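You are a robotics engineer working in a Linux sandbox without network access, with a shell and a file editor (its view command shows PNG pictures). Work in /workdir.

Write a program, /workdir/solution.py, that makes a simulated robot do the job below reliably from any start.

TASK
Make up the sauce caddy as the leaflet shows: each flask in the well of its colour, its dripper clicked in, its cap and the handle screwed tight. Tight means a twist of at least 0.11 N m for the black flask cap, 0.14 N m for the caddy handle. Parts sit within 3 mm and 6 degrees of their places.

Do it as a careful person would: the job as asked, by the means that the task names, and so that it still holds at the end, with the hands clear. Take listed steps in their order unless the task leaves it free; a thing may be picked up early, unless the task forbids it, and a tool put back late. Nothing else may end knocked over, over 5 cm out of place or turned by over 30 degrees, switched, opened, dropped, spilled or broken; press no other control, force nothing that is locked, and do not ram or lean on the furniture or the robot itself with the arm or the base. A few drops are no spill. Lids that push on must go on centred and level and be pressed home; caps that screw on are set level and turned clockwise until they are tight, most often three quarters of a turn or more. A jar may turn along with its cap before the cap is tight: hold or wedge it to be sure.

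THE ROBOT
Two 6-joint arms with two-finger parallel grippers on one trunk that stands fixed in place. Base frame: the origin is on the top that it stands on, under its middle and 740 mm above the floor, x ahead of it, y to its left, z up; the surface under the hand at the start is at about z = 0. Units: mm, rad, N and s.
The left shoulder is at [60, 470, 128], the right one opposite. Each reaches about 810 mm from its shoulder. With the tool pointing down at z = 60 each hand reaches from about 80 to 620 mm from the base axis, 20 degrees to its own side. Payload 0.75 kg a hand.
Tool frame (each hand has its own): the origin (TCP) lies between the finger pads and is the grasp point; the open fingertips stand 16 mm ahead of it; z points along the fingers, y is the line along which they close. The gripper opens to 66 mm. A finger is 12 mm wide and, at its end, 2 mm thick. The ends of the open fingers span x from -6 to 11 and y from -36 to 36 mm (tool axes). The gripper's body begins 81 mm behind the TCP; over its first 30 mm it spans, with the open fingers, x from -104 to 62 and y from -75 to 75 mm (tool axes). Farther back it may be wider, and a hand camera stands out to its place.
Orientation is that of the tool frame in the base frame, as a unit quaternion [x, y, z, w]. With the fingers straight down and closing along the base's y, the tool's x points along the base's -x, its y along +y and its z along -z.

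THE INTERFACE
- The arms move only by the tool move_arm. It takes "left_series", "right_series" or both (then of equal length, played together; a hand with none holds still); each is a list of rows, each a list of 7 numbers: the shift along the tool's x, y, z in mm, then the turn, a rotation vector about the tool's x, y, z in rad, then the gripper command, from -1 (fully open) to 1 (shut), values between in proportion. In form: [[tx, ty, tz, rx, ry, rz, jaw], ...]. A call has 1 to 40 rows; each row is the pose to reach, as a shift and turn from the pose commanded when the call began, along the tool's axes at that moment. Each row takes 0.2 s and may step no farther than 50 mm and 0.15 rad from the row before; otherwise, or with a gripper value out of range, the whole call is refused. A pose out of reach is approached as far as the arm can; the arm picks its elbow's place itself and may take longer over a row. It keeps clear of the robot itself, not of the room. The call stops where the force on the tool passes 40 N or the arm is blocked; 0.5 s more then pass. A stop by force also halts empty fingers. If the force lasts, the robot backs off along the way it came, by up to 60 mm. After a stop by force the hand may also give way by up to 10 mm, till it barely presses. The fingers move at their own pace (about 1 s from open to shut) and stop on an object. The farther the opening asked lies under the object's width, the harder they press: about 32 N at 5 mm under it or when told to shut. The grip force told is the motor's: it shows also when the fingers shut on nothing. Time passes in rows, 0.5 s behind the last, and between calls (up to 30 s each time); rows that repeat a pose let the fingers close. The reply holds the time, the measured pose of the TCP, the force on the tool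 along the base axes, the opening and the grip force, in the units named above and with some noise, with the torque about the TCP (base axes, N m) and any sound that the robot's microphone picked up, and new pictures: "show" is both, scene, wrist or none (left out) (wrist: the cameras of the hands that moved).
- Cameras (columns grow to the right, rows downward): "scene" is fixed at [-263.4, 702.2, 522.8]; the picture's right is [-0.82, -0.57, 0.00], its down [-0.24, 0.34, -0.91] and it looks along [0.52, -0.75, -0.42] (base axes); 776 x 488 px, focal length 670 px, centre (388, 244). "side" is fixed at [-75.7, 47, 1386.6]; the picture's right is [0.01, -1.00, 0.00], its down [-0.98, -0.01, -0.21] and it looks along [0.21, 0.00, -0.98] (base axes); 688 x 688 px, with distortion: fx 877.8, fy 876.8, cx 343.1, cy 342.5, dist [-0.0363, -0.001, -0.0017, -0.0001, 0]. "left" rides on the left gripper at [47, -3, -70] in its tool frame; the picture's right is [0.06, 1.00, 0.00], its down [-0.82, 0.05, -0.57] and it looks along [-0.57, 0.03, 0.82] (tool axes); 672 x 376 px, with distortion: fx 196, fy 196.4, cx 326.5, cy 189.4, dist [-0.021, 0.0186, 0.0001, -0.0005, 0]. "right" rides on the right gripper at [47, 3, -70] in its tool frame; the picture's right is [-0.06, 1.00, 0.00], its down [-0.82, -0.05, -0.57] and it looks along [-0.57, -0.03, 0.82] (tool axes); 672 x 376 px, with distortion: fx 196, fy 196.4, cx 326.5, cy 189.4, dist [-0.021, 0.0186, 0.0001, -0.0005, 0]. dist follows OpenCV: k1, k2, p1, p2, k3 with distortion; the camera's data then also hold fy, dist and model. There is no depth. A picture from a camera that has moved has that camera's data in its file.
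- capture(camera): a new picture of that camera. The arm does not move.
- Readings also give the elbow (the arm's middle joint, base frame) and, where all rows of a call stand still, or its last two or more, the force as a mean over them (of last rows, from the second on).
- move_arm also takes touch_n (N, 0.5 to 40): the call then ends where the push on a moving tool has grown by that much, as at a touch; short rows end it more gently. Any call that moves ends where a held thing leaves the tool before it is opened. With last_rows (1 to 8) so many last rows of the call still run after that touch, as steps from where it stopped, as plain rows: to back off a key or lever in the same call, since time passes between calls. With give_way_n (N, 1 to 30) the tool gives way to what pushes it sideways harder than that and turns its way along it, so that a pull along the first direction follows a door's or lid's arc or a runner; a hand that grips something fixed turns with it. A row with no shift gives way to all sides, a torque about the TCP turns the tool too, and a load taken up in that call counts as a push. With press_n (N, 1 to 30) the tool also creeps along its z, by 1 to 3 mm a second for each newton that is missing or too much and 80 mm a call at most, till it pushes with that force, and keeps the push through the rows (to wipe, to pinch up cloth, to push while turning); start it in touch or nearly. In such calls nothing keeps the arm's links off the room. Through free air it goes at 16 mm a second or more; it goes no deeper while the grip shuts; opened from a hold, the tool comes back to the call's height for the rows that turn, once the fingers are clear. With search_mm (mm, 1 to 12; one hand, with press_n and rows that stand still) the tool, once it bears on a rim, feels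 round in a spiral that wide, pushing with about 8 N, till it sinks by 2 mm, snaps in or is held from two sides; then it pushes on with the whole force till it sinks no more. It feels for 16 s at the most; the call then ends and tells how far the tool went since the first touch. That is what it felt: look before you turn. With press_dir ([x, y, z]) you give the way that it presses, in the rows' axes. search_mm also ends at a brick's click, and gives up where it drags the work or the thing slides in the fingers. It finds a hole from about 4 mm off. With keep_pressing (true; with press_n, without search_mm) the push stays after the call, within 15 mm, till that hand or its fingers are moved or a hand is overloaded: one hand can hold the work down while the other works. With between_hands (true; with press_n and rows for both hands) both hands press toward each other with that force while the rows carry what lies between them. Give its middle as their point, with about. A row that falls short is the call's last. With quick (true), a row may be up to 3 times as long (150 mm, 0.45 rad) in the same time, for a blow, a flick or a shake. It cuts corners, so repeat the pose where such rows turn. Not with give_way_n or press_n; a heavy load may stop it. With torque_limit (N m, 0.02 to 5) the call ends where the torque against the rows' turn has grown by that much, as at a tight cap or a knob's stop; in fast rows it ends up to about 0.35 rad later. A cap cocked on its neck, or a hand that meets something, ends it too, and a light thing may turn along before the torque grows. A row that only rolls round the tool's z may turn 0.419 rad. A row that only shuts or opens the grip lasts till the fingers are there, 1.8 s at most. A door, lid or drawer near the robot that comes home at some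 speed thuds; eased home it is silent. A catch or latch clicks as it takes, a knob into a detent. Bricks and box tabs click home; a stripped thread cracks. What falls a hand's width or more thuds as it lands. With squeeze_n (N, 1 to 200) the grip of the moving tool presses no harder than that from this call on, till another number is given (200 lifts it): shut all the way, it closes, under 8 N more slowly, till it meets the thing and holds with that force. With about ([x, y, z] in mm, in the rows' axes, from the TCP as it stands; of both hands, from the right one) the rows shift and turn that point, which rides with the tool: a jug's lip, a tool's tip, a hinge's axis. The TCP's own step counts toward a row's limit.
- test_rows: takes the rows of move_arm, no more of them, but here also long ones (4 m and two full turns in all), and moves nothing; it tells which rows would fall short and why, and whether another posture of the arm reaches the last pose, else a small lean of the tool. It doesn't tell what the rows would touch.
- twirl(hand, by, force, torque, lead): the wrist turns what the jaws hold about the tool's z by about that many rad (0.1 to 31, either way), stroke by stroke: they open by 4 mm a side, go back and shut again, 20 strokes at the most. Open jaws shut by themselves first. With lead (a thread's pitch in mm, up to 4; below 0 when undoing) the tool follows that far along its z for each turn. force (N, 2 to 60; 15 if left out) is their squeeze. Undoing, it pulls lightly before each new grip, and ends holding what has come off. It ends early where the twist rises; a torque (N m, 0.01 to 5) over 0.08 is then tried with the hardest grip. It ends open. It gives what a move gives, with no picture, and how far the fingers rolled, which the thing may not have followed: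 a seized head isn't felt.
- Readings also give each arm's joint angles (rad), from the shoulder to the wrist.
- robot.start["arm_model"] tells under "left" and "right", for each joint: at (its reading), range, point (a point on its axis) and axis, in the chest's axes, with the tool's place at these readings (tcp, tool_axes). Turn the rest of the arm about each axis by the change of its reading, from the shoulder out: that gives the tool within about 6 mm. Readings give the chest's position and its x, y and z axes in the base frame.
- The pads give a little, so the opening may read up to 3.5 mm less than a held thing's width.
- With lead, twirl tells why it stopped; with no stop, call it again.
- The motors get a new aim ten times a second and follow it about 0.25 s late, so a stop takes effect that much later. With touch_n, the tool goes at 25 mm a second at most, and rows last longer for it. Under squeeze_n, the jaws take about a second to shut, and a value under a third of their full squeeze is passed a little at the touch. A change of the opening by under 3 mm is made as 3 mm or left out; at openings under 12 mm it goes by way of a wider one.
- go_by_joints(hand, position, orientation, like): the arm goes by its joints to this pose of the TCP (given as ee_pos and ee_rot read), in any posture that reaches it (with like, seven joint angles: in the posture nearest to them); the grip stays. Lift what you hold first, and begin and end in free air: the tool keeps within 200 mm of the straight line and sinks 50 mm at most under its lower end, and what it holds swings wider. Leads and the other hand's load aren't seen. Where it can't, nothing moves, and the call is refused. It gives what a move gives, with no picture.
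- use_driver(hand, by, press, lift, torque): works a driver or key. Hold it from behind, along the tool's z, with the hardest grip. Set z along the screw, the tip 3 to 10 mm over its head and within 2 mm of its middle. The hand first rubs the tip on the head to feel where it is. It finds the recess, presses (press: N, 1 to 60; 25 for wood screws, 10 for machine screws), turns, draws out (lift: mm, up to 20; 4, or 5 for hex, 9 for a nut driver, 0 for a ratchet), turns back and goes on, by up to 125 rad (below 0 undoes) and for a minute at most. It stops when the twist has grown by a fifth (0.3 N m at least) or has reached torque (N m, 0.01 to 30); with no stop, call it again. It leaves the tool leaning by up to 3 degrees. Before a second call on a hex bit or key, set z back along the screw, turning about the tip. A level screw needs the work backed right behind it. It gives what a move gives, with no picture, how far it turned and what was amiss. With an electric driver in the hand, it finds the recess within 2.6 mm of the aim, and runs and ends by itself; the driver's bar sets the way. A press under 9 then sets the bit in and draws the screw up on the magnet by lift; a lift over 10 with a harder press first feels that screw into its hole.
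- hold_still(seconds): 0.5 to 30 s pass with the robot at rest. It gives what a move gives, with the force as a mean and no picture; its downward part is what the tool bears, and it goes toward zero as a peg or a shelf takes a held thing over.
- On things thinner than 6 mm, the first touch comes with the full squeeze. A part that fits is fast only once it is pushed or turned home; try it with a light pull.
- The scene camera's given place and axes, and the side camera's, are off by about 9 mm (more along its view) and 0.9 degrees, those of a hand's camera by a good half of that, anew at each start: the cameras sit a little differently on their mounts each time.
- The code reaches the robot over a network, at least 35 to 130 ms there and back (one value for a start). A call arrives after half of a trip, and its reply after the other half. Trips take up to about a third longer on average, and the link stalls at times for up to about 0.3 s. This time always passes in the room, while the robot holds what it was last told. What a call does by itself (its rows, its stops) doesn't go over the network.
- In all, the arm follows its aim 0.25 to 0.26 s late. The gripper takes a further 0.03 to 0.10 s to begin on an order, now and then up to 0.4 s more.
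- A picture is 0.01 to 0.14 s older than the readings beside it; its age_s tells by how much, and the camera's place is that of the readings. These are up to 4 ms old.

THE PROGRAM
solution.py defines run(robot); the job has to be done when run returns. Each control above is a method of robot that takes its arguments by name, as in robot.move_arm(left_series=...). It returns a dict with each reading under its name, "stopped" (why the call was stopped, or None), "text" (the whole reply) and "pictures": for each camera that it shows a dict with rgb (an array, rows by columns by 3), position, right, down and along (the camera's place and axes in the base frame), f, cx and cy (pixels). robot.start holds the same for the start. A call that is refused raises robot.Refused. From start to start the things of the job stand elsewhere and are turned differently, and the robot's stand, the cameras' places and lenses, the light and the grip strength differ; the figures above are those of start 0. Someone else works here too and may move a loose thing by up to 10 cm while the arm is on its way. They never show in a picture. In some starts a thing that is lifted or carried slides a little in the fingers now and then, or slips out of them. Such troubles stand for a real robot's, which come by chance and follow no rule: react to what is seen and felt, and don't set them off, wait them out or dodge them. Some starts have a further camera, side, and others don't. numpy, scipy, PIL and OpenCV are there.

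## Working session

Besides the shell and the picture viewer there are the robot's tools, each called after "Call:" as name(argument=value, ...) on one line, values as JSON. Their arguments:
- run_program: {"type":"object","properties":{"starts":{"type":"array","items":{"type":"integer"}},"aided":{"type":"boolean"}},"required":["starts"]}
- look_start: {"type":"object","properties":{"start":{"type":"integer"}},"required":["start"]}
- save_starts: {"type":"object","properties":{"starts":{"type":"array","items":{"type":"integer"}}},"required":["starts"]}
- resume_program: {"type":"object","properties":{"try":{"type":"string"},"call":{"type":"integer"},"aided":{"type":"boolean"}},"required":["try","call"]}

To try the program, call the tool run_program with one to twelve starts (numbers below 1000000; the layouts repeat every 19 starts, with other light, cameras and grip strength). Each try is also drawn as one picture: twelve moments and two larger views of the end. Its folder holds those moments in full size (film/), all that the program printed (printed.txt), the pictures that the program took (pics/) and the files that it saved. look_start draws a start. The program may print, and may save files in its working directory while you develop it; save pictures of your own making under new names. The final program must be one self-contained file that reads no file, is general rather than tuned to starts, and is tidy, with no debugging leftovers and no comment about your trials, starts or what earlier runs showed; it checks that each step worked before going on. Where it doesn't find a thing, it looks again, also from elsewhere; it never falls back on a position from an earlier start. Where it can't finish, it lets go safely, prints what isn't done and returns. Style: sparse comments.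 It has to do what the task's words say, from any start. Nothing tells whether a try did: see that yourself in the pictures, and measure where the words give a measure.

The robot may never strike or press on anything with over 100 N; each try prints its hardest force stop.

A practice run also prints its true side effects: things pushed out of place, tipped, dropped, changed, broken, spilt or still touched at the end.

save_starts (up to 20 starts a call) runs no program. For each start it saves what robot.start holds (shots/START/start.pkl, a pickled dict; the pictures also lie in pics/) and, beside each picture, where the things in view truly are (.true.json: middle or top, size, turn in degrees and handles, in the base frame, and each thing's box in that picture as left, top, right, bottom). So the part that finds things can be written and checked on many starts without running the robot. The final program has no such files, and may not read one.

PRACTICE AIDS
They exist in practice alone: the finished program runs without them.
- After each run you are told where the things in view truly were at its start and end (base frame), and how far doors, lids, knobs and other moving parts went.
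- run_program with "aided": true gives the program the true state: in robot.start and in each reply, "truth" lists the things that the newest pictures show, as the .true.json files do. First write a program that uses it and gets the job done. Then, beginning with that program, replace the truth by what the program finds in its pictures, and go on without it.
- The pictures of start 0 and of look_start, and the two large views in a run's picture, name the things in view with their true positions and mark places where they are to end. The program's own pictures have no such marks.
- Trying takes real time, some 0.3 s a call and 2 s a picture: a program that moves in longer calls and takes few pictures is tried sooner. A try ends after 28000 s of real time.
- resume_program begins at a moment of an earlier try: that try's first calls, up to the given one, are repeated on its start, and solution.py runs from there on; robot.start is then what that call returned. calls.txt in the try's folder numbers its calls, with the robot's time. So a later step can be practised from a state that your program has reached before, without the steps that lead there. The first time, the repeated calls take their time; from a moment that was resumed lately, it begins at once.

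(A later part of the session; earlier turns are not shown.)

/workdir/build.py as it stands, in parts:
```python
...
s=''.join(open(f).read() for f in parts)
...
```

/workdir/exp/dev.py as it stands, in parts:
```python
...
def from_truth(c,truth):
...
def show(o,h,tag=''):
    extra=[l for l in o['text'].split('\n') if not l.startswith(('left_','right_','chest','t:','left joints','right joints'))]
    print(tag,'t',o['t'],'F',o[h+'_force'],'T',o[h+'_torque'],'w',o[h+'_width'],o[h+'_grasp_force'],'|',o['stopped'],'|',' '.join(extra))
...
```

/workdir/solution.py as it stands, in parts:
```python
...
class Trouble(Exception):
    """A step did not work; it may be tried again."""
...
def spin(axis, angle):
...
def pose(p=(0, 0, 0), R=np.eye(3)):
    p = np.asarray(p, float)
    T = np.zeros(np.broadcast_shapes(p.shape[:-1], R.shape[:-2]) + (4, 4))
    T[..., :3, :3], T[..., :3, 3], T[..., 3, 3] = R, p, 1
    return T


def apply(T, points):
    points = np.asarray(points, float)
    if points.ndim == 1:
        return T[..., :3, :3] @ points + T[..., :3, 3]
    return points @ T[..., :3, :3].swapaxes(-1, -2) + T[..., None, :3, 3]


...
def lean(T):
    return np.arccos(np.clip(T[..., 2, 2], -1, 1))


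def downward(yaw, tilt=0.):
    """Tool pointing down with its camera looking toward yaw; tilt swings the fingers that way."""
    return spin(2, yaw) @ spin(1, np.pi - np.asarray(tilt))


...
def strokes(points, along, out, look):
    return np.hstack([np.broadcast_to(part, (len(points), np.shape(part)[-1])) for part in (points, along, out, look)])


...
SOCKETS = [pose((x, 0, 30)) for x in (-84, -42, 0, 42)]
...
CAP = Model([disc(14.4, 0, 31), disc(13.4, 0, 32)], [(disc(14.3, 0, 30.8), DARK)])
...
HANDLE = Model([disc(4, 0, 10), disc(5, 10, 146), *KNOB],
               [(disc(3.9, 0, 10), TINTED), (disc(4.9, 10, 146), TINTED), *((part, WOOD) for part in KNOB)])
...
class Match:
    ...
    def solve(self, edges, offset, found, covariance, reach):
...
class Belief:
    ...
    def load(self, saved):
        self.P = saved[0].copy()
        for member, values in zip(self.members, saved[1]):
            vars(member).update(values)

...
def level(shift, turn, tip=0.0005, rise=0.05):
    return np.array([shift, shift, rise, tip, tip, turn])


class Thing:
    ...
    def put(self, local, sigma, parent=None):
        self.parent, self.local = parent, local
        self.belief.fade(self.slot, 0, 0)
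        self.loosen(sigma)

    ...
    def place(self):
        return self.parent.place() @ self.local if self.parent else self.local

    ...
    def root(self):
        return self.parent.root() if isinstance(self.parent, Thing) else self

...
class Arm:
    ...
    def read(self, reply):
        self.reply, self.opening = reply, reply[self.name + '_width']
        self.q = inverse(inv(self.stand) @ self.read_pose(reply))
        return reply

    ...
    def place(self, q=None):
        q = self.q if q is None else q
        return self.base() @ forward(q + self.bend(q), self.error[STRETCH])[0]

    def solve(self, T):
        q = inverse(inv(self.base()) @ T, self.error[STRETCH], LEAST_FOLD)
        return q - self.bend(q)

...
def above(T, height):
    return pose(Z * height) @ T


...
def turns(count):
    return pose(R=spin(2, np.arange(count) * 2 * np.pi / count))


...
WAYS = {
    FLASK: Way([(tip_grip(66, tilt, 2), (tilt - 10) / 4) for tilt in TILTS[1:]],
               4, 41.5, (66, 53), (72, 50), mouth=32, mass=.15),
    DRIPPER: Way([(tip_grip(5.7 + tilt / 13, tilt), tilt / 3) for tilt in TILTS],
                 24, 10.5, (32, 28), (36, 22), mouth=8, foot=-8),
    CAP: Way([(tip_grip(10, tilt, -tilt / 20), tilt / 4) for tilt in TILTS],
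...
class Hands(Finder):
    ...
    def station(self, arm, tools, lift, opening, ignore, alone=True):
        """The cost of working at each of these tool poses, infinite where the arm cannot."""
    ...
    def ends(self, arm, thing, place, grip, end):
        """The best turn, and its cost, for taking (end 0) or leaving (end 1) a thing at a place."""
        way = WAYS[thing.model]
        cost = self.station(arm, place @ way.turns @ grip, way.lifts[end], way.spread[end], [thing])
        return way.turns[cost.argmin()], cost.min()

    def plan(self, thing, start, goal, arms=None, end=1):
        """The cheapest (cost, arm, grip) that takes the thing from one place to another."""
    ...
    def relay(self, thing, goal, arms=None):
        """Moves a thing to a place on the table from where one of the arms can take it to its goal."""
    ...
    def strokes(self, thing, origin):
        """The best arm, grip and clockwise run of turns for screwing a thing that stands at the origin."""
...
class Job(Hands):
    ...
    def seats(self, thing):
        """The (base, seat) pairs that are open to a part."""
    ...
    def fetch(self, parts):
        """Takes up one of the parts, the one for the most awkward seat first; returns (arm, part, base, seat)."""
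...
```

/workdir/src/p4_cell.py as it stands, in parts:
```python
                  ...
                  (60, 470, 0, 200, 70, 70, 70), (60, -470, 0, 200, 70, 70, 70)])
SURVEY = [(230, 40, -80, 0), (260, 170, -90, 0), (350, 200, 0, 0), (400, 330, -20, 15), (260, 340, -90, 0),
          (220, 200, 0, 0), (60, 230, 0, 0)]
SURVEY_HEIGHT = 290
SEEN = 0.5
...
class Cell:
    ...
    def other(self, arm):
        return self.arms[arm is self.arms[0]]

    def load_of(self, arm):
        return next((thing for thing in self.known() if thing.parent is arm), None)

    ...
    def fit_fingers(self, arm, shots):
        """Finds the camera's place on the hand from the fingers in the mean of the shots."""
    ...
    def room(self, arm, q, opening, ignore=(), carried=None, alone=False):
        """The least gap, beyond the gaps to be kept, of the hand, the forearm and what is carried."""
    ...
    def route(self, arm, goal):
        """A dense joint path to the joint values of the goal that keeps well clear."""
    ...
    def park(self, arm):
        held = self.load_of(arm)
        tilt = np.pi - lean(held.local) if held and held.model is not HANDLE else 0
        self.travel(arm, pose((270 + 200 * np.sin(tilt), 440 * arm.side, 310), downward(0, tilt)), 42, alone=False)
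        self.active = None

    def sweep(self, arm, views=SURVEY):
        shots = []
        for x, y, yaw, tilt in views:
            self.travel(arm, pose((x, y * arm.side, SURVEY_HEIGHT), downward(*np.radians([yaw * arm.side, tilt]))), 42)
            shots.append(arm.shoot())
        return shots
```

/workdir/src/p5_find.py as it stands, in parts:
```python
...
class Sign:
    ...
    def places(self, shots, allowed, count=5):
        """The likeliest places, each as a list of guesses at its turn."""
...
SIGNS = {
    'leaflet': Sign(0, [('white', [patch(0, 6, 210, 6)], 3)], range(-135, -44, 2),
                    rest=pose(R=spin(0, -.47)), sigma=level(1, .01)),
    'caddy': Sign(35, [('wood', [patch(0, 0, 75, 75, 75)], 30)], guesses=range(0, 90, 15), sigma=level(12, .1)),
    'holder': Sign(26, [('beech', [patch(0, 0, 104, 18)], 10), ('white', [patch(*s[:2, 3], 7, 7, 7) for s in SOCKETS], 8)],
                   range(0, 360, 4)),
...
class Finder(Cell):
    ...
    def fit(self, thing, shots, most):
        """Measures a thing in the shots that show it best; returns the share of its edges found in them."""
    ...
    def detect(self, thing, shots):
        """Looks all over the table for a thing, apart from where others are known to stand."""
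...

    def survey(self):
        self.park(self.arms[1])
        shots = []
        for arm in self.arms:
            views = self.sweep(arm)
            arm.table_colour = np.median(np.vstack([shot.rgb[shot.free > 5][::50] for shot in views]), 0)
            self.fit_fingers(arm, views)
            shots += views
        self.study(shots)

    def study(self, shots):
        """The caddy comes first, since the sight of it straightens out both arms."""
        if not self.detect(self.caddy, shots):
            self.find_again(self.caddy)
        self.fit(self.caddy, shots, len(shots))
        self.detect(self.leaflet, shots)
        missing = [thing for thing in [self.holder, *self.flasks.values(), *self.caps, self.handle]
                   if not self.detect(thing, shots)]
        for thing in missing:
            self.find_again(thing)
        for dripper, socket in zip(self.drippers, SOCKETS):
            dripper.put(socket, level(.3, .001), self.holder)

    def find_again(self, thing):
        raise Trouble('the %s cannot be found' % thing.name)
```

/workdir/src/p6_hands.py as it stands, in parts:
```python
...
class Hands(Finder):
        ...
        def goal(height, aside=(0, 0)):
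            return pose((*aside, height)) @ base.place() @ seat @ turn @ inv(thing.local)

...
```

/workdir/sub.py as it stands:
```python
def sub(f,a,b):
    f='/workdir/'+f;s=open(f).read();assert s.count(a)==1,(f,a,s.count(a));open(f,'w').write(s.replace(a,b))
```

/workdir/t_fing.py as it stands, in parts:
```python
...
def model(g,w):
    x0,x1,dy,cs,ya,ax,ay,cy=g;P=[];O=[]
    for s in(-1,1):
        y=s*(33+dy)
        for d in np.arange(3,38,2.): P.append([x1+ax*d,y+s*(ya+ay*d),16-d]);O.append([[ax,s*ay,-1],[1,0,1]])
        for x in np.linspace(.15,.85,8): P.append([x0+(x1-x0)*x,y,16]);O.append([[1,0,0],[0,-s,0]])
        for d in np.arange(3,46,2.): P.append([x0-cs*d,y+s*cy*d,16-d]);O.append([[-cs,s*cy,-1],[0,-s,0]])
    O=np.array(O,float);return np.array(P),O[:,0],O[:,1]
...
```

```bash
cd /workdir && cat src/p7_job.py exp/dev.py build.py sub.py
```

```text
# ---------------------------------------------------------------- the job

class Job(Hands):
    """The leaflet's steps. Each does one piece of its work from whatever state things are in."""

    def __init__(self, robot):
        super().__init__(robot)
        self.done = set()

    def seats(self, thing):
        """The (base, seat) pairs that are open to a part."""
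        if thing.model is FLASK:
            return [(self.caddy, pose((*WELLS[thing.name.split()[0]], WELL_FLOOR)))]
        if thing.model is HANDLE:
            return [(self.caddy, pose(Z * HANDLE_REST))]
        taken = [other.parent for other in self.known(thing) if other.model is thing.model]
        height = FLASK_TOP if thing.model is DRIPPER else CAP_REST
        return [(flask, pose(Z * height)) for flask in self.flasks.values() if flask not in taken]

    def fetch(self, parts):
        """Takes up one of the parts, the one for the most awkward seat first; returns (arm, part, base, seat)."""
        for part in parts:
            if part.held():
                base, seat = min(self.seats(part), key=lambda option: self.ends(
                    part.parent, part, option[0].place() @ option[1], inv(part.local), 1)[1])
                return part.parent, part, base, seat
        plans = [[(*self.plan(part, part.place(), base.place() @ seat), part, base, seat)
                  for base, seat in self.seats(part)] for part in parts]
        costs = np.array([[min(plan[0], 1e3) for plan in row] for row in plans])
        pairs = zip(*linear_sum_assignment(costs ** 2)) if costs.shape[1] > 1 else ((k, 0) for k in range(len(parts)))
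        _, arm, grip, part, base, seat = max((plans[i][k] for i, k in pairs), key=lambda plan: plan[0] if plan[1] else -1)
        self.say('fetch', part.name, base.name, _, arm and (arm.name, 180 - np.degrees(lean(grip))))
        if arm is None:
            self.relay(part, base.place() @ seat)
            return self.fetch(parts)
        self.take(arm, part, grip)
        return arm, part, base, seat

    def confirm(self, arm, part, seat, tolerance):
        """Looks whether a part that was let go sits on its seat."""
        part.parent.loosen(level(.5, .005))
        part.loosen(level(0, 0, .01, 2.5))
        self.need(arm, part)
        self.say('confirm', part.name, (part.local - seat)[:3, 3], np.degrees(lean(part.local)))
        if abs(part.local[2, 3] - seat[2, 3]) > tolerance or lean(part.local) > .1:
            raise Trouble('the %s does not sit right' % part.name)

    def place_flask(self, flasks):
        arm, flask, caddy, seat = self.fetch(flasks)
        goal = self.mate(arm, flask, caddy, seat)
        arm.slide(goal(-2), 8, touching=True)
        self.release(arm, flask, caddy, seat)
        self.confirm(arm, flask, seat, 3)
        flask.put(seat @ pose(R=spin(2, heading(flask.local))), level(.5, .02), caddy)
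        self.done.add(flask)

    def click_dripper(self, drippers):
        arm, dripper, flask, seat = self.fetch(drippers)
        self.mate(arm, dripper, flask, seat)
        clicked = self.press(arm, dripper.local[:3, 3], (6, 12, 18, 23, 28, 33), 'snap')
        self.release(arm, dripper, flask, seat)
        self.confirm(arm, dripper, seat, 3)
        if not clicked:
            raise Trouble('the dripper did not click in')
        dripper.put(seat, level(.2, 0), flask)
        self.done.add(dripper)

    def screw_cap(self, caps):
        cap = next((cap for cap in caps if cap.rides_on(self.caddy)), None)
        if cap is None:
            arm, cap, flask, seat = self.fetch(caps)
            goal = self.mate(arm, cap, flask, seat)
            arm.slide(goal(-2), 4, touching=True)
            self.release(arm, cap, flask, seat)
            self.confirm(arm, cap, seat, 4)
        self.screw(cap)
        self.done.add(cap)

    def screw_handle(self, handles):
        handle, = handles
        (caddy, seat), = self.seats(handle)
        if handle.parent is not caddy:
            arm, grip, _ = self.strokes(handle, apply(caddy.place(), seat[:3, 3]))
            if not handle.held():
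                giver = self.other(arm)
                meeting = pose((280, 0, 310), spin(0, -arm.side * np.pi / 4)) @ pose((0, 0, -160))
                if self.plan(handle, handle.place(), meeting, [giver])[0] > 25:
                    self.relay(handle, meeting, [giver])
                self.take(giver, handle, self.plan(handle, handle.place(), meeting, [giver])[2])
                self.pass_handle(giver, meeting, grip)
            arm = handle.parent
            goal = self.mate(arm, handle, caddy, seat)
            arm.slide(goal(-1), 4, touching=True)
            self.release(arm, handle, caddy, seat)
            handle.loosen(level(0, 0, .03, .5))
            self.confirm(arm, handle, seat, 4)
        self.screw(handle)
        self.done.add(handle)

    def tidy_up(self):
        """Puts down whatever a hand still holds."""
        for arm in self.arms:
            thing = self.load_of(arm)
            if thing and thing.model is DRIPPER:
                seat = max(SOCKETS, key=lambda seat: min([norm((other.local - seat)[:3, 3]) for other in self.known()
                                                          if other.parent is self.holder], default=0))
                goal = self.mate(arm, thing, self.holder, seat)
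                arm.slide(goal(-1), 4, touching=True)
                self.release(arm, thing, self.holder, seat)
            elif thing:
                self.set_down(arm, thing, self.free_places(thing, thing.place()[:3, 3]))

    def attempt(self, step, *arguments):
        try:
            step(*arguments)
            return True
        except (Trouble, self.robot.Refused) as trouble:
            print(trouble)
            return False

    def work(self):
        """Goes through the steps in order; returns the parts that are not in place."""
        steps = [(self.place_flask, list(self.flasks.values())), (self.click_dripper, self.drippers),
                 (self.screw_cap, self.caps), (self.screw_handle, [self.handle])]
        if any(self.attempt(self.survey) for _ in range(2)):
            for step, parts in steps:
                failures = 0
                while failures < 7 and not self.done.issuperset(parts):
                    failures = 0 if self.attempt(step, [part for part in parts if part not in self.done]) else failures + 1
                    if failures in (2, 4):
                        self.attempt(self.tidy_up)
                if failures:
                    break
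        self.attempt(self.tidy_up)
        for arm in self.arms:
            self.attempt(self.park, arm)
        return [part.name for _, parts in steps for part in parts if part not in self.done]


def run(robot):
    missing = Job(robot).work()
    print('not done: ' + ', '.join(missing) if missing else 'the caddy is made up')
import pickle, time, sys, traceback
np.set_printoptions(precision=2,suppress=True,linewidth=200)
class Logged:
    def __init__(s,robot):
        s.r=robot;s.start=robot.start;s.Refused=robot.Refused;s.log=[('start',{},robot.start)];s.truth={};s.note(robot.start)
    def note(s,o):
        if o.get('truth'): s.last_truth=o['truth']
    def __getattr__(s,name):
        def call(**k):
            o=getattr(s.r,name)(**k);s.log.append((name,k,o));s.note(o);return o
        return call
    def save(s): pickle.dump(s.log,open('log.pkl','wb'))
def truth_pose(t):
    return pose([*t['centre'][:2],0],spin(2,np.radians(t['yaw'])))
def from_truth(c,truth):
    caps=iter(c.caps);dr=iter(c.drippers)
    for t in truth:
        n=t['name'];T=truth_pose(t)
        if n=='sauce caddy': c.caddy.put(T,level(.4,.006))
        elif 'sauce flask' in n: c.flasks[n.split()[0]].put(T,level(.5,.01))
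        elif 'cap' in n: next(caps).put(T,level(.5,.001))
        elif n=='dripper holder':
            c.holder.put(T,level(.5,.006))
            for x,d in zip(SOCKETS,c.drippers): d.put(x,level(.3,.001),c.holder)
        elif n=='leaflet': c.leaflet.put(T@pose((0,-96,0),spin(0,-.47)),level(1,.01))
        elif n=='caddy handle':
            R=spin(2,np.radians(t['yaw']))@spin(0,np.radians(t['tilt']));c.handle.put(pose(t['centre'],R)@pose((0,0,-86.5)),level(1,.02,.01,.5))
def show(o,h,tag=''):
    extra=[l for l in o['text'].split('\n') if not l.startswith(('left_','right_','chest','t:','left joints','right joints'))]
    print(tag,'t',o['t'],'F',o[h+'_force'],'T',o[h+'_torque'],'w',o[h+'_width'],o[h+'_grasp_force'],'|',o['stopped'],'|',' '.join(extra))
def dump(c,name):
    ids=c.arms+c.things
    d=dict(P=c.belief.P[:c.things[-1].slot.stop,:c.things[-1].slot.stop],active=c.active and c.arms.index(c.active),calls=len(c.robot.log)-1,
           arms=[{k:getattr(a,k) for k in ('error','table_colour','jaw','load','slack','q_seen','mount')} for a in c.arms],
           things=[(t.parent and ids.index(t.parent),t.local) for t in c.things])
    pickle.dump(d,open(name+'.ck','wb'));print('CHECKPOINT',name,'call',d['calls'],'t',c.arms[0].reply['t'],c.arms[1].reply['t'])
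def restore(robot,path,cls=None):
    import os
    d=pickle.load(open('/workdir/runs/'+path+'.ck','rb'))
    st=pickle.load(open('/workdir/shots/0/start.pkl','rb'));now=robot.start;r=Logged(robot);r.start=st;c=(cls or Cell)(r);ids=c.arms+c.things
    now=r.hold_still(seconds=.5)
    c.belief.P=d['P'];c.active=None if d['active'] is None else c.arms[d['active']]
    for a,v in zip(c.arms,d['arms']): a.__dict__.update(v);a.read(now)
    for t,(p,l) in zip(c.things,d['things']): t.parent=None if p is None else ids[p];t.local=l
    return c
def aided_survey(c):
    from_truth(c,c.robot.start['truth']);c.park(c.arms[1])
    for arm in c.arms:
        shots=c.sweep(arm);arm.table_colour=np.median(np.vstack([s.rgb[s.free>5][::50] for s in shots]),0);q=arm.q
        c.fit_fingers(arm,shots)
        for s in shots:
            c.measure(s,[c.caddy]+list(c.flasks.values())+c.caps)
        arm.q=q
def overlay(c,s,name,things=None):
    im=cv2.resize(s.rgb[:,:,::-1],None,fx=3,fy=3,interpolation=cv2.INTER_CUBIC);arm=s.arm;view=inv(arm.place(s.q)@arm.eye())
    for t in things or c.known():
        E=Edges(s,t.model,view@t.place(),[(view@o.place(),o.model) for o in c.known(t)])
        for u in E.u: cv2.circle(im,tuple(np.round(u*3+1).astype(int)),1,(255,255,0),-1)
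    e=cv2.resize((s.free>0).astype(np.uint8),None,fx=3,fy=3);im[cv2.morphologyEx(e,cv2.MORPH_GRADIENT,np.ones((2,2)))>0]=(255,0,255)
    cv2.imwrite(name+'.png',im)
def up(T,z): return pose(Z*z)@T
def off(arm,goal,tip=(0,0,0)):
    return np.r_[apply(arm.place(),tip)-apply(goal,tip),57.3*rotvec(arm.place()[:3,:3]@goal[:3,:3].T)]
def best_spin(c,arm,T,grip,spins,rise,opening,ignore):
    S=T@pose(R=spin(2,spins))@grip;ok=arm.reaches(S)&arm.reaches(up(S,rise))
    room=c.room(arm,arm.solve(S),opening,ignore);cost=np.where(ok,-np.minimum(room,8)+abs(arm.solve(S)[:,5]),1e3)
    i=cost.argmin();print('  spin',i,cost[i],room[i]);return pose(R=spin(2,spins[i]))

def tr(r,name):
    return [(t['centre'],t.get('tilt'),t['yaw']) for t in r.last_truth if name in t['name']]
class Talk:
    loud=False
    def say(s,*w): print(*w)
    def note(s,group,best,a):
        g=[t for t in group if t.match.count>=10]
        if g and s.loud: print('     %d %.2f%s'%(len(s.robot.log)-1,best,'' if a is None else ' SLACK %.1f'%a[0]),' | '.join('%s n%d %.2f su%.0f %s'%(t.name[:6],t.match.count,t.match.share,t.match.surprise,np.round(t.match.step[:3],1)) for t in g))
import sys,glob
parts=sorted(glob.glob('src/p*.py'))
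s=''.join(open(f).read() for f in parts)
for f in sys.argv[1:]: s+='\n\n'+open(f).read()
open('solution.py','w').write(s.rstrip()+'\n')
compile(s,'solution.py','exec')
def sub(f,a,b):
    f='/workdir/'+f;s=open(f).read();assert s.count(a)==1,(f,a,s.count(a));open(f,'w').write(s.replace(a,b))
```

```bash
cd /workdir && cat t_plan.py ds.py t_find.py replay.py calls.py; ls runs; ls runs/022_start21; cat shots/0/pics/000_side.true.json | head -c 2500
```

```text
exec(open('solution.py').read())
import json,glob
class R: Refused=Exception
def truth(n):
    T={}
    for f in glob.glob('shots/%d/pics/*.true.json'%n)+glob.glob('shots/%d/pics/*.true.json'%(n+19)):
        for t in (lambda j:j if isinstance(j,list) else j['things'])(json.load(open(f))):
            T.setdefault((t['name'],)+tuple(np.round(np.array(t['centre'][:2])/25)),t) if f.startswith('shots/%d/'%n) else 0
    return list(T.values())
if __name__=='__main__':
  for n in range(19):
    r=R();r.start=pickle.load(open('shots/%d/start.pkl'%n,'rb'));c=Hands(r);from_truth(c,truth(n))
    for a in c.arms: a.q=a.solve(pose((270,440*a.side,310),downward(0)))
    out=[]
    f=lambda p:'--' if p[1] is None else '%s%d'%(p[1].name[0],180-np.degrees(lean(p[2]))+.5)
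    for col,fl in c.flasks.items():
        seat=pose((*WELLS[col],8))
        if fl.local is None: out.append('??');fl.put(seat,level(0,0),c.caddy);continue
        out.append(f(c.plan(fl,c.caddy.place()@seat)));fl.put(seat,level(0,0),c.caddy)
    for parts,z in ((c.drippers,124),(c.caps,110)):
        out.append('|')
        for fl in c.flasks.values():
            out.append('/'.join(f(c.plan(d,fl.place()@pose((0,0,z)))) for d in parts if d.local is not None))
    sc=[min(norm(fl.place()[:2,3]-a.stand[:2,3]) for a in c.arms) for fl in c.flasks.values()]
    hd=[norm(c.caddy.place()[:2,3]-a.stand[:2,3]) for a in c.arms]
    hh=[norm(apply(c.handle.place(),(0,0,80))[:2]-a.stand[:2,3]) for a in c.arms] if c.handle.local is not None else [0,0]
    print(n,' '.join(out),'\n    caps',np.round(max(sc)),'knob',np.round(hd),'handle',np.round(hh),np.round(c.caddy.place()[:2,3]))
import glob,os
exec(open('/workdir/solution.py').read())
RUNS=sorted(glob.glob('/workdir/runs/022_start*'))+['/workdir/runs/020_start0']
def load(run,cls=None):
    L=pickle.load(open(run+'/log.pkl','rb'))
    class R: Refused=KeyError;start=L[0][2];log=L
    c=(cls or Finder)(R());shots={a:[] for a in c.arms};truth={}
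    for n,k,o in L[:31]:
        for t in o.get('truth') or []: truth[(t['name'],)+tuple(t['centre'][:2])]=t
        if n=='move_arm':
            for a in c.arms: a.read(o)
        if n=='capture':
            a=c.arms[k['camera']=='right'];shots[a].append(Shot(a,o['pictures'][a.name]))
    return c,shots,list(truth.values())
exec(open('/workdir/ds.py').read())
class F(Finder):
    def say_find(s,t,p,sh): s.tried.setdefault(t.name,[]).append((p[:2,3].round(),round(sh,2)))
    def find_again(s,t): print('   MISSING',t.name,s.tried.get(t.name))
def report(c,truth):
    out=[]
    for t in c.known():
        if t.model is DRIPPER: continue
        key={'caddy':'sauce caddy','holder':'dripper holder','cap':'black flask cap','handle':'caddy handle','leaflet':'leaflet'}.get(t.name) or t.name.replace(' ',' sauce ')
        p=apply(t.place(),(0,0,86.5) if t.model is HANDLE else (0,0,0));yaw=np.degrees(heading(t.place()))
        if t.model is LEAFLET: p=p+96*spin(2,heading(t.place()))[:,1]
        tt=[x for x in truth if x['name']==key]
        if not tt: out.append(t.name+' notruth');continue
        x=min(tt,key=lambda x:norm(p[:2]-x['centre'][:2]));e=norm(p[:2]-x['centre'][:2])
        dy=np.degrees(wrap(np.radians(yaw-x['yaw']),np.pi/2 if t.model is FLASK else 2*np.pi))
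        out.append('%s %.0f%s'%(t.name[:3],e,'' if t.model in(CAP,HANDLE) else '/%.0f'%dy)+('[%.2f,%d]'%(max(s for _,s in c.tried[t.name]),len(c.tried[t.name])) if t.model not in (CAP,LEAFLET) else ''))
    return ' '.join(out)+' caps '+str([float(s) for _,s in c.tried['cap']])
if __name__=='__main__':
  for run in RUNS if len(sys.argv)<2 else [r for r in RUNS if r.split('start')[1] in sys.argv[1:]]:
    c,shots,truth=load(run,F);c.tried={};t0=time.time()
    for a,ss in shots.items():
        a.table_colour=np.median(np.vstack([s.rgb[s.free>5][::50] for s in ss]),0);c.fit_fingers(a,ss)
    try: c.study(sum(shots.values(),[]))
    except Exception: traceback.print_exc()
    print(run[-7:],'%.0fs'%(time.time()-t0),report(c,truth),flush=True)
import sys,pickle,os
run_dir=os.path.abspath('runs/'+sys.argv[1]);want=[int(a) for a in sys.argv[2:]]
exec(open('solution.py').read())
L=pickle.load(open(run_dir+'/log.pkl','rb'))
class Fake:
    Refused=KeyError
    def __init__(s): s.start=L[0][2];s.i=0
    def __getattr__(s,name):
        def call(**k):
            def jaw(k): return [v[0][6] for n,v in k.items() if n.endswith('_series')]
            if name=='move_arm' and (L[s.i+1][0]!=name or not np.allclose(jaw(L[s.i+1][1]),jaw(k))):
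                j=s.i+1
                while L[j][0]==name and not np.allclose(jaw(L[j][1]),jaw(k)): j+=1
                if L[j][0]!=name: return L[s.i][2]
                s.i=j;return L[j][2]
            s.i+=1
            while L[s.i][0]!=name: s.i+=1
            return L[s.i][2]
        return call
os.makedirs('/tmp/rp',exist_ok=True);os.chdir('/tmp/rp');Logged.save=lambda s:None
old=Cell.look;ims=[]
def look(c,arm,*things):
    i=c.robot.r.i+1
    while L[i][0]!='capture': i+=1
    if i in want: overlay(c,Shot(arm,L[i][2]['pictures'][arm.name]),'o%d'%i)
    out=old(c,arm,*things)
    if i>=max(want): sys.stdout=sys.__stdout__;print('done');os._exit(0)
    return out
Cell.look=look
sys.stdout=open('/tmp/rp/out.txt','w')
run(Fake())
import sys,pickle,numpy as np
L=pickle.load(open('runs/'+sys.argv[1]+'/log.pkl','rb'));a=int(sys.argv[2]);b=int(sys.argv[3]) if len(sys.argv)>3 else len(L)
for i in range(a,min(b,len(L))):
    n,k,o=L[i]
    if n=='capture': print(i,'capture',k['camera']);continue
    h=k.get('hand') or ('left' if 'left_series' in k else 'right');rows=k.get(h+'_series')
    extra=[l for l in o['text'].split('\n') if not l.startswith(('left_','right_','chest','t:','left joints','right joints'))]
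    print(i,n,h,'t',o['t'],(len(rows),np.round(rows[-1],2).tolist()) if rows else '',{a:b for a,b in k.items() if 'series' not in a and a!='hand'} or '','P',o[h+'_ee_pos'],'F',o[h+'_force'],'T',o[h+'_torque'],'w',o[h+'_width'],o[h+'_grasp_force'],o['stopped'] or '',' '.join(extra)[:int(sys.argv[4]) if len(sys.argv)>4 else 100])
003_start1
004_start0
005_start11
005_start14
005_start33
006_start0
007_start0
008_start0
009_start0
010_start0
011_start0
012_start0
013_start0
014_start0
015_start0
016_start0
017_start0
018_start0
019_start0
020_start0
021_start0
022_start21
022_start22
022_start23
022_start24
022_start25
022_start26
022_start27
022_start28
022_start29
022_start31
022_start32
022_start35
calls.txt
film
film.png
log.pkl
pics
printed.txt
solution.py
{"time_s": 0.0, "things": [{"name": "sauce caddy", "centre": [281.0, 52.0, 20.0], "size": [148.0, 148.0, 40.0], "yaw": -85.0, "tilt": 0, "foot_top_z": [0.0, 40.0], "box": [303, 256, 402, 357]}, {"name": "red sauce flask", "centre": [242.0, 180.0, 62.0], "size": [42.0, 42.0, 124.0], "yaw": 144.0, "tilt": 0, "foot_top_z": [0.0, 124.0], "box": [252, 303, 290, 348]}, {"name": "yellow sauce flask", "centre": [357.0, 323.0, 62.0], "size": [42.0, 42.0, 124.0], "yaw": -52.0, "tilt": 0, "foot_top_z": [0.0, 124.0], "box": [164, 232, 202, 269]}, {"name": "green sauce flask", "centre": [122.0, 262.0, 62.0], "size": [42.0, 42.0, 124.0], "yaw": -52.0, "tilt": 0, "foot_top_z": [0.0, 124.0], "box": [196, 379, 237, 421]}, {"name": "brown sauce flask", "centre": [172.0, 355.0, 62.0], "size": [42.0, 42.0, 124.0], "yaw": -129.0, "tilt": 0, "foot_top_z": [0.0, 124.0], "box": [138, 355, 181, 390]}, {"name": "white dripper", "centre": [295.0, -119.0, 34.0], "size": [21.0, 21.0, 23.0], "yaw": -92.0, "tilt": 0, "foot_top_z": [22.0, 45.0], "box":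 [452, 290, 465, 303]}, {"name": "black flask cap", "centre": [139.0, -217.0, 16.0], "size": [29.0, 29.0, 32.0], "yaw": 78.0, "tilt": 0, "foot_top_z": [0.0, 33.0], "box": [510, 384, 531, 404]}, {"name": "white dripper", "centre": [294.0, -161.0, 34.0], "size": [21.0, 21.0, 23.0], "yaw": -92.0, "tilt": 0, "foot_top_z": [22.0, 45.0], "box": [478, 291, 491, 304]}, {"name": "black flask cap", "centre": [470.0, -184.0, 16.0], "size": [29.0, 29.0, 32.0], "yaw": 75.0, "tilt": 0, "foot_top_z": [0.0, 33.0], "box": [484, 187, 504, 210]}, {"name": "white dripper", "centre": [293.0, -203.0, 34.0], "size": [21.0, 21.0, 23.0], "yaw": -92.0, "tilt": 0, "foot_top_z": [22.0, 45.0], "box": [504, 292, 518, 305]}, {"name": "black flask cap", "centre": [382.0, -308.0, 16.0], "size": [29.0, 29.0, 32.0], "yaw": 177.0, "tilt": 0, "foot_top_z": [0.0, 33.0], "box": [559, 238, 581, 261]}, {"name": "white dripper", "centre": [292.0, -245.0, 34.0], "size": [21.0, 21.0, 23.0], "yaw": -92.0, "tilt": 0, "foot_top_z": [22.0, 45.0], "box": [530, 293, 544, 306]}, {"name": "black flask cap", "centre": [218.0, -293.0, 16.0], "size": [29.0, 29.0, 32.0], "yaw": -160.0, "tilt": 0, "foot_top_z": [0.0, 33.0], "box": [555, 335, 578, 357]}, {"name": "caddy handle", "centre": [140.0, -72.0, 10.0], "size": [30.0, 30.0, 173.0], "yaw": 1.0, "tilt": 86, "foot_top_z": [-14.0, 34.0], "box": [376, 380, 484, 414]}, {"name": "dripper holder", "centre": [293.0, -203.0, 15.0], "size": [208.0, 56
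```

```bash
cd /workdir && cat > /tmp/ed.py <<'EOF'
exec(open('/workdir/sub.py').read())
sub('src/p5_find.py','''    def survey(self):
        self.park(self.arms[1])
        shots = []
        for arm in self.arms:
            views = self.sweep(arm)
            arm.table_colour = np.median(np.vstack([shot.rgb[shot.free > 5][::50] for shot in views]), 0)
            self.fit_fingers(arm, views)
            shots += views
        self.study(shots)

    def study(self, shots):
        """The caddy comes first, since the sight of it straightens out both arms."""
        if not self.detect(self.caddy, shots):
            self.find_again(self.caddy)
        self.fit(self.caddy, shots, len(shots))
        self.detect(self.leaflet, shots)
        missing = [thing for thing in [self.holder, *self.flasks.values(), *self.caps, self.handle]
                   if not self.detect(thing, shots)]
        for thing in missing:
            self.find_again(thing)
        for dripper, socket in zip(self.drippers, SOCKETS):
            dripper.put(socket, level(.3, .001), self.holder)

    def find_again(self, thing):
        raise Trouble('the %s cannot be found' % thing.name)
''','''    def survey(self):
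        self.park(self.arms[1])
        shots = []
        for arm in self.arms:
            views = self.sweep(arm, SURVEYS[0])
            arm.table_colour = np.median(np.vstack([shot.rgb[shot.free > 5][::50] for shot in views]), 0)
            self.fit_fingers(arm, views)
            shots += views
        for thing in self.study(shots):
            if thing.local is None:
                self.find_again(thing)
        for dripper, socket in zip(self.drippers, SOCKETS):
            dripper.put(socket, level(.3, .001), self.holder)

    def study(self, shots):
        """Checks or finds all that stands on the table; returns the things that the shots do not show.

        The caddy comes first, since the sight of it straightens out both arms.
        """
        if self.leaflet.local is None:
            if self.detect(self.caddy, shots):
                self.fit(self.caddy, shots, len(shots))
            self.detect(self.leaflet, shots)
        loose = [thing for thing in self.things if thing.model.outlines and thing.name in SIGNS and not thing.parent]
        lost = [thing for thing in loose if thing.local is None or self.fit(thing, shots, 4) < SEEN]
        old = [thing.local for thing in lost]
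        for thing in lost:
            thing.local = None
        missing = [thing for thing in lost if not self.detect(thing, shots)]
        for thing, local in zip(lost, old):
            if thing in missing:
                thing.local = local
        return missing

    def find_again(self, thing):
        """Looks the table over afresh, then also from elsewhere, for a thing or for what it stands on."""
        shots = []
        for views in SURVEYS[::-1]:
            shots += [shot for arm in self.arms if not self.load_of(arm) for shot in self.sweep(arm, views)]
            if thing.root() not in self.study(shots):
                return
        raise Trouble('the %s cannot be found' % thing.name)
''')
sub('src/p4_cell.py','''SURVEY = [(230, 40, -80, 0), (260, 170, -90, 0), (350, 200, 0, 0), (400, 330, -20, 15), (260, 340, -90, 0),
          (220, 200, 0, 0), (60, 230, 0, 0)]
''','''SURVEYS = [[(230, 40, -80, 0), (260, 170, -90, 0), (350, 200, 0, 0), (400, 330, -20, 15), (260, 340, -90, 0),
            (220, 200, 0, 0), (60, 230, 0, 0)],
           [(330, 420, -45, 0), (400, 260, -45, 10), (300, 110, -45, 5), (170, 110, -45, 0), (130, 250, -100, 0)]]
''')
sub('src/p4_cell.py','def sweep(self, arm, views=SURVEY):','def sweep(self, arm, views):')
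EOF
python /tmp/ed.py && cat > t_plan.py <<'EOF'
exec(open('solution.py').read())
import json,glob
class R: Refused=Exception
def truth(n):
    T={}
    for f in glob.glob('shots/%d/pics/*.true.json'%n):
        for t in json.load(open(f))['things']:
            T.setdefault((t['name'],)+tuple(np.round(np.array(t['centre'][:2])/25)),t)
    return list(T.values())
class J(Job):
    def take(s,arm,thing,grip):
        T=thing.place()@grip
        s.travel(arm,above(T,WAYS[thing.model].lifts[0]));thing.put(inv(grip),np.zeros(6),arm)
    def travel(s,arm,goal,speed=0,alone=True):
        if alone and s.active not in (arm,None): s.park(s.active)
        s.active=arm;s.route(arm,arm.solve(goal));arm.q=arm.solve(goal)
    def set_down(s,arm,thing,places):
        s.out.append('RELAY%s'%places[0][:2,3].round());thing.put(places[0],np.zeros(6))
    def say(s,*w):
        if w[0]=='fetch': s.out.append('%s%d(%.0f)'%(w[4][0][0],w[4][1]+.5,w[3]) if w[4] else '--')
    def leave(s,arm,part,base,seat):
        way=WAYS[part.model];turn,cost=s.ends(arm,part,base.place()@seat,inv(part.local),1)
        if cost==np.inf: s.out.append('NOMATE')
        s.travel(arm,above(base.place()@seat@turn@inv(part.local),way.lifts[1]));part.put(seat,np.zeros(6),base);s.done.add(part)
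if __name__=='__main__':
  for n in map(int,sys.argv[1:]):
    r=R();r.start=pickle.load(open('shots/%d/start.pkl'%n,'rb'));c=J(r);from_truth(c,truth(n));t0=time.time()
    for a in c.arms: a.q=a.solve(pose((270,440*a.side,310),downward(0)))
    c.out=out=[]
    try:
      for parts in (list(c.flasks.values()),c.drippers,c.caps):
        for p in parts:
            if p.local is None:
                out.append('??');b,seat=c.seats(p)[0];p.put(seat,np.zeros(6),b);c.done.add(p)
        while not c.done.issuperset(parts):
            arm,part,base,seat=c.fetch([p for p in parts if p not in c.done]);c.leave(arm,part,base,seat)
            if part.model is CAP:
                arm,grip,run_=c.strokes(part,part.place()[:3,3]);out.append('S%s%d/%d'%(arm.name[0],180.5-np.degrees(lean(grip)),len(run_)-2));part.local[2,3]=111
        out.append('|')
      h=c.handle;(caddy,seat),=c.seats(h)
      arm,grip,run_=c.strokes(h,apply(caddy.place(),seat[:3,3]));out.append('S%s%d/%d'%(arm.name[0],180.5-np.degrees(lean(grip)),len(run_)-2))
      if h.local is not None:
        giver=c.other(arm);meeting = pose((280, 0, 310), spin(0, -arm.side * np.pi / 4)) @ pose((0, 0, -160))
        p=c.plan(h,h.place(),meeting,[giver])
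        if p[0]>25: out.append('c%.0f'%p[0]);c.relay(h,meeting,[giver]);p=c.plan(h,h.place(),meeting,[giver])
        out.append('give %.0f'%p[0]);c.take(giver,h,p[2])
        turn,cost=c.ends(giver,h,meeting,inv(h.local),1);c.travel(giver,meeting@turn@inv(h.local));way=WAYS[HANDLE]
        cost = c.station(arm, h.place() @ way.turns @ grip, 1, 56, [h], alone=False);out.append('knob %.0f'%cost.min())
        grip = way.turns[cost.argmin()] @ grip;c.travel(arm,h.place()@above(grip,55),alone=False);arm.q=arm.solve(h.place()@grip);h.put(inv(grip),np.zeros(6),arm)
        giver.q=giver.solve(giver.place()@pose((0,0,-60)));c.park(giver);c.active=arm;c.leave(arm,h,caddy,seat)
    except Exception as e: out.append('ERR '+repr(e))
    print(n,'%.0fs'%(time.time()-t0),' '.join(out),flush=True)
EOF
python build.py exp/dev.py && (OMP_NUM_THREADS=1 timeout 560 python t_plan.py 0 1 2 3 4 5 6 7 8 9 > /tmp/a.txt 2>&1 & OMP_NUM_THREADS=1 timeout 560 python t_plan.py 10 11 12 13 14 15 16 17 18 > /tmp/b.txt 2>&1; wait; cat /tmp/a.txt /tmp/b.txt)
```

```text
0 6s l10(1) l10(1) l10(2) l10(1) | l20(15) r20(12) r10(10) r0(6) | r30(10) Sl0/32 r20(6) Sl0/32 r10(4) Sl0/32 r0(2) Sl0/32 | Sl0/32 give 4 knob 1
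1 7s l10(4) l10(3) l10(1) l10(0) | l20(12) r20(12) r0(6) r0(5) | l40(16) ERR Trouble('no free way for the left arm')
2 8s l10(1) l10(1) l10(1) l10(1) | l30(16) r20(12) l20(12) r10(11) | r30(11) Sl0/32 l20(9) Sl0/32 r20(7) Sl0/32 r10(6) Sl0/32 | Sl0/32 give 4 knob 5
3 5s l10(1) l10(1) l10(1) r10(0) | r20(12) r20(12) r0(6) r0(5) | r20(7) Sl0/32 r20(7) Sl0/32 r0(1) Sl0/32 r0(1) Sl0/32 | Sl0/32 give 6 knob 1
4 6s l10(1) l10(2) l10(1) l10(1) | r20(12) r10(9) r0(8) r0(5) | r10(4) Sl0/32 l10(3) Sl0/32 r0(3) Sr0/32 r0(0) Sr0/32 | Sl0/32 give 3 knob 1
5 1s l20(7) l40(13) ERR Trouble('no free way for the left arm')
6 9s l10(3) l10(1) l10(1) l10(0) | l30(21) r40(21) r40(20) r30(16) | r40(13) Sl0/32 l40(12) Sl0/32 l40(12) Sl30/12 r30(10) Sl0/32 | Sl10/12 give 4 knob 0
7 7s l20(5) l10(1) l10(1) l10(0) | r30(16) l30(16) r20(12) r10(9) | l30(9) Sl0/32 r20(6) Sl0/32 r10(4) Sl0/32 l0(2) Sl0/32 | Sl0/32 give 4 knob 1
8 5s l30(7) l10(2) l10(1) l10(1) | r10(10) r10(9) r0(5) r0(5) | r10(5) Sl20/12 r10(3) Sl0/32 r0(0) Sr0/32 r0(0) Sr0/32 | Sr0/32 cinf ERR Trouble('no free way for the right arm')
9 8s l20(3) l10(1) l10(1) l10(0) | r30(16) l30(16) l20(15) r20(14) | r50(16) Sl20/12 r40(14) Sl0/32 r30(9) Sl30/12 r20(8) Sl0/32 | Sl20/12 give 4 knob 0
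10 8s l20(4) l10(1) l10(1) l10(1) | r20(12) r10(10) r0(5) r0(5) | l10(6) Sl10/16 l0(2) Sl0/32 r0(0) Sr0/32 r0(0) Sr0/32 | Sr20/16 cinf RELAY[ 170. -116.] give 6 knob 0
11 5s l10(1) l10(1) l10(0) l10(0) | r10(10) r10(9) r0(5) r0(5) | l10(4) Sl0/32 r10(3) Sl0/32 r0(1) Sl0/24 r0(0) Sr0/32 | Sl0/32 give 3 knob 1
12 7s l10(2) l10(1) l10(1) l10(1) | r30(16) l30(16) r20(12) r10(9) | r30(10) Sl0/32 l30(9) Sl0/32 r20(7) Sl0/32 r10(3) Sl0/32 | Sl0/32 give 12 knob inf
13 6s l20(6) l20(3) l10(1) r10(0) | r10(12) r0(8) r0(5) r0(5) | r20(6) Sl20/16 r0(3) Sl0/32 r0(0) Sr0/32 r0(0) Sr0/32 | Sr0/32 cinf RELAY[ 200. -146.] give 6 knob 1
14 5s l10(0) l10(1) l10(0) l10(1) | r20(12) r10(9) r0(6) r0(5) | r20(6) Sl0/32 r10(4) Sl0/32 r0(1) Sr0/32 r0(1) Sr0/32 | Sl0/32 give 4 knob 1
15 8s l10(1) l10(1) l10(0) l10(1) | l10(12) r10(9) l0(8) r0(8) | r20(9) Sl0/32 r10(3) Sl0/32 r0(3) Sl10/32 l0(3) Sl0/32 | Sl0/32 give 3 knob 1
16 5s l30(6) l20(4) l10(1) l10(1) | r10(9) r0(6) r0(5) r0(5) | r10(4) Sr20/16 r0(1) Sr0/32 r0(1) Sr0/32 r0(0) Sr0/32 | Sr0/32 give 19 knob 1
17 6s l30(7) l10(1) l10(1) l10(1) | r30(17) r30(16) r10(12) r10(9) | r20(6) Sl0/32 r10(3) Sl0/32 l0(0) Sl0/32 l0(0) Sl0/32 | Sl0/32 give 4 knob 1
18 6s l10(1) l10(1) l10(1) l10(2) | r30(16) r20(16) r10(10) r10(9) | r30(10) Sl0/32 l30(9) Sl0/32 r10(5) Sl0/32 r10(3) Sl0/32 | Sl0/32 give 3 knob 1
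```

```bash
cd /workdir && cat > /tmp/dbg.py <<'EOF'
src=open('/workdir/t_plan.py').read().replace("    except Exception as e: out.append('ERR '+repr(e))","    except Exception as e: out.append('ERR '+repr(e));traceback.print_exc(limit=6)")
src=src.replace("s.active=arm;s.route(arm,arm.solve(goal));arm.q=arm.solve(goal)","""s.active=arm
        try: s.route(arm,arm.solve(goal))
        except Trouble:
            h=s.load_of(arm);print('from',arm.q,arm.place()[:3,3],'to',arm.solve(goal),goal[:3,3],'held',h and h.name,'open',arm.opening,s.room(arm,np.array([arm.q,arm.solve(goal)]),arm.opening,carried=h and (h.model,h.local)));raise
        arm.q=arm.solve(goal)""")
exec(src)
EOF
python /tmp/dbg.py 1 5 8 2>&1 | grep -v '^    '
```

```text
Traceback (most recent call last):
  File "<string>", line 40, in <module>
  File "<string>", line 1440, in fetch
  File "<string>", line 13, in take
  File "<string>", line 17, in travel
  File "<string>", line 872, in route
Trouble: no free way for the left arm
from [-0.14 -0.45  1.73  0.    1.86 -0.14] [270. 440. 310.] to [-1.98 -0.    2.32  1.03  0.69 -1.79] [ 20.82 108.72  71.11] held None open 66.0 [155.    3.6]
1 7s l10(4) l10(3) l10(1) l10(0) | l20(12) r20(12) r0(6) r0(5) | l40(16) ERR Trouble('no free way for the left arm')
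Traceback (most recent call last):
  File "<string>", line 40, in <module>
  File "<string>", line 28, in leave
  File "<string>", line 17, in travel
  File "<string>", line 872, in route
Trouble: no free way for the left arm
from [-0.6   0.65  1.   -0.39  2.07  2.51] [367.74 177.54 151.54] to [-1.41  0.85  0.69  0.66  1.37 -1.28] [ 275.03 -111.59  137.54] held yellow flask open 66.0 [70. 15.]
5 1s l20(7) l40(13) ERR Trouble('no free way for the left arm')
Traceback (most recent call last):
  File "<string>", line 49, in <module>
  File "<string>", line 1298, in relay
  File "<string>", line 13, in take
  File "<string>", line 17, in travel
  File "<string>", line 872, in route
Trouble: no free way for the right arm
from [ 1.1   0.37  1.19  0.    1.58 -0.04] [272.83 -56.39 187.  ] to [ 1.89 -0.05  2.2  -0.19  0.77 -0.67] [ -21.28 -136.88   74.66] held None open 66.0 [26.73 32.  ]
8 5s l30(7) l10(2) l10(1) l10(1) | r10(10) r10(9) r0(5) r0(5) | r10(5) Sl20/12 r10(3) Sl0/32 r0(0) Sr0/32 r0(0) Sr0/32 | Sr0/32 cinf ERR Trouble('no free way for the right arm')
```

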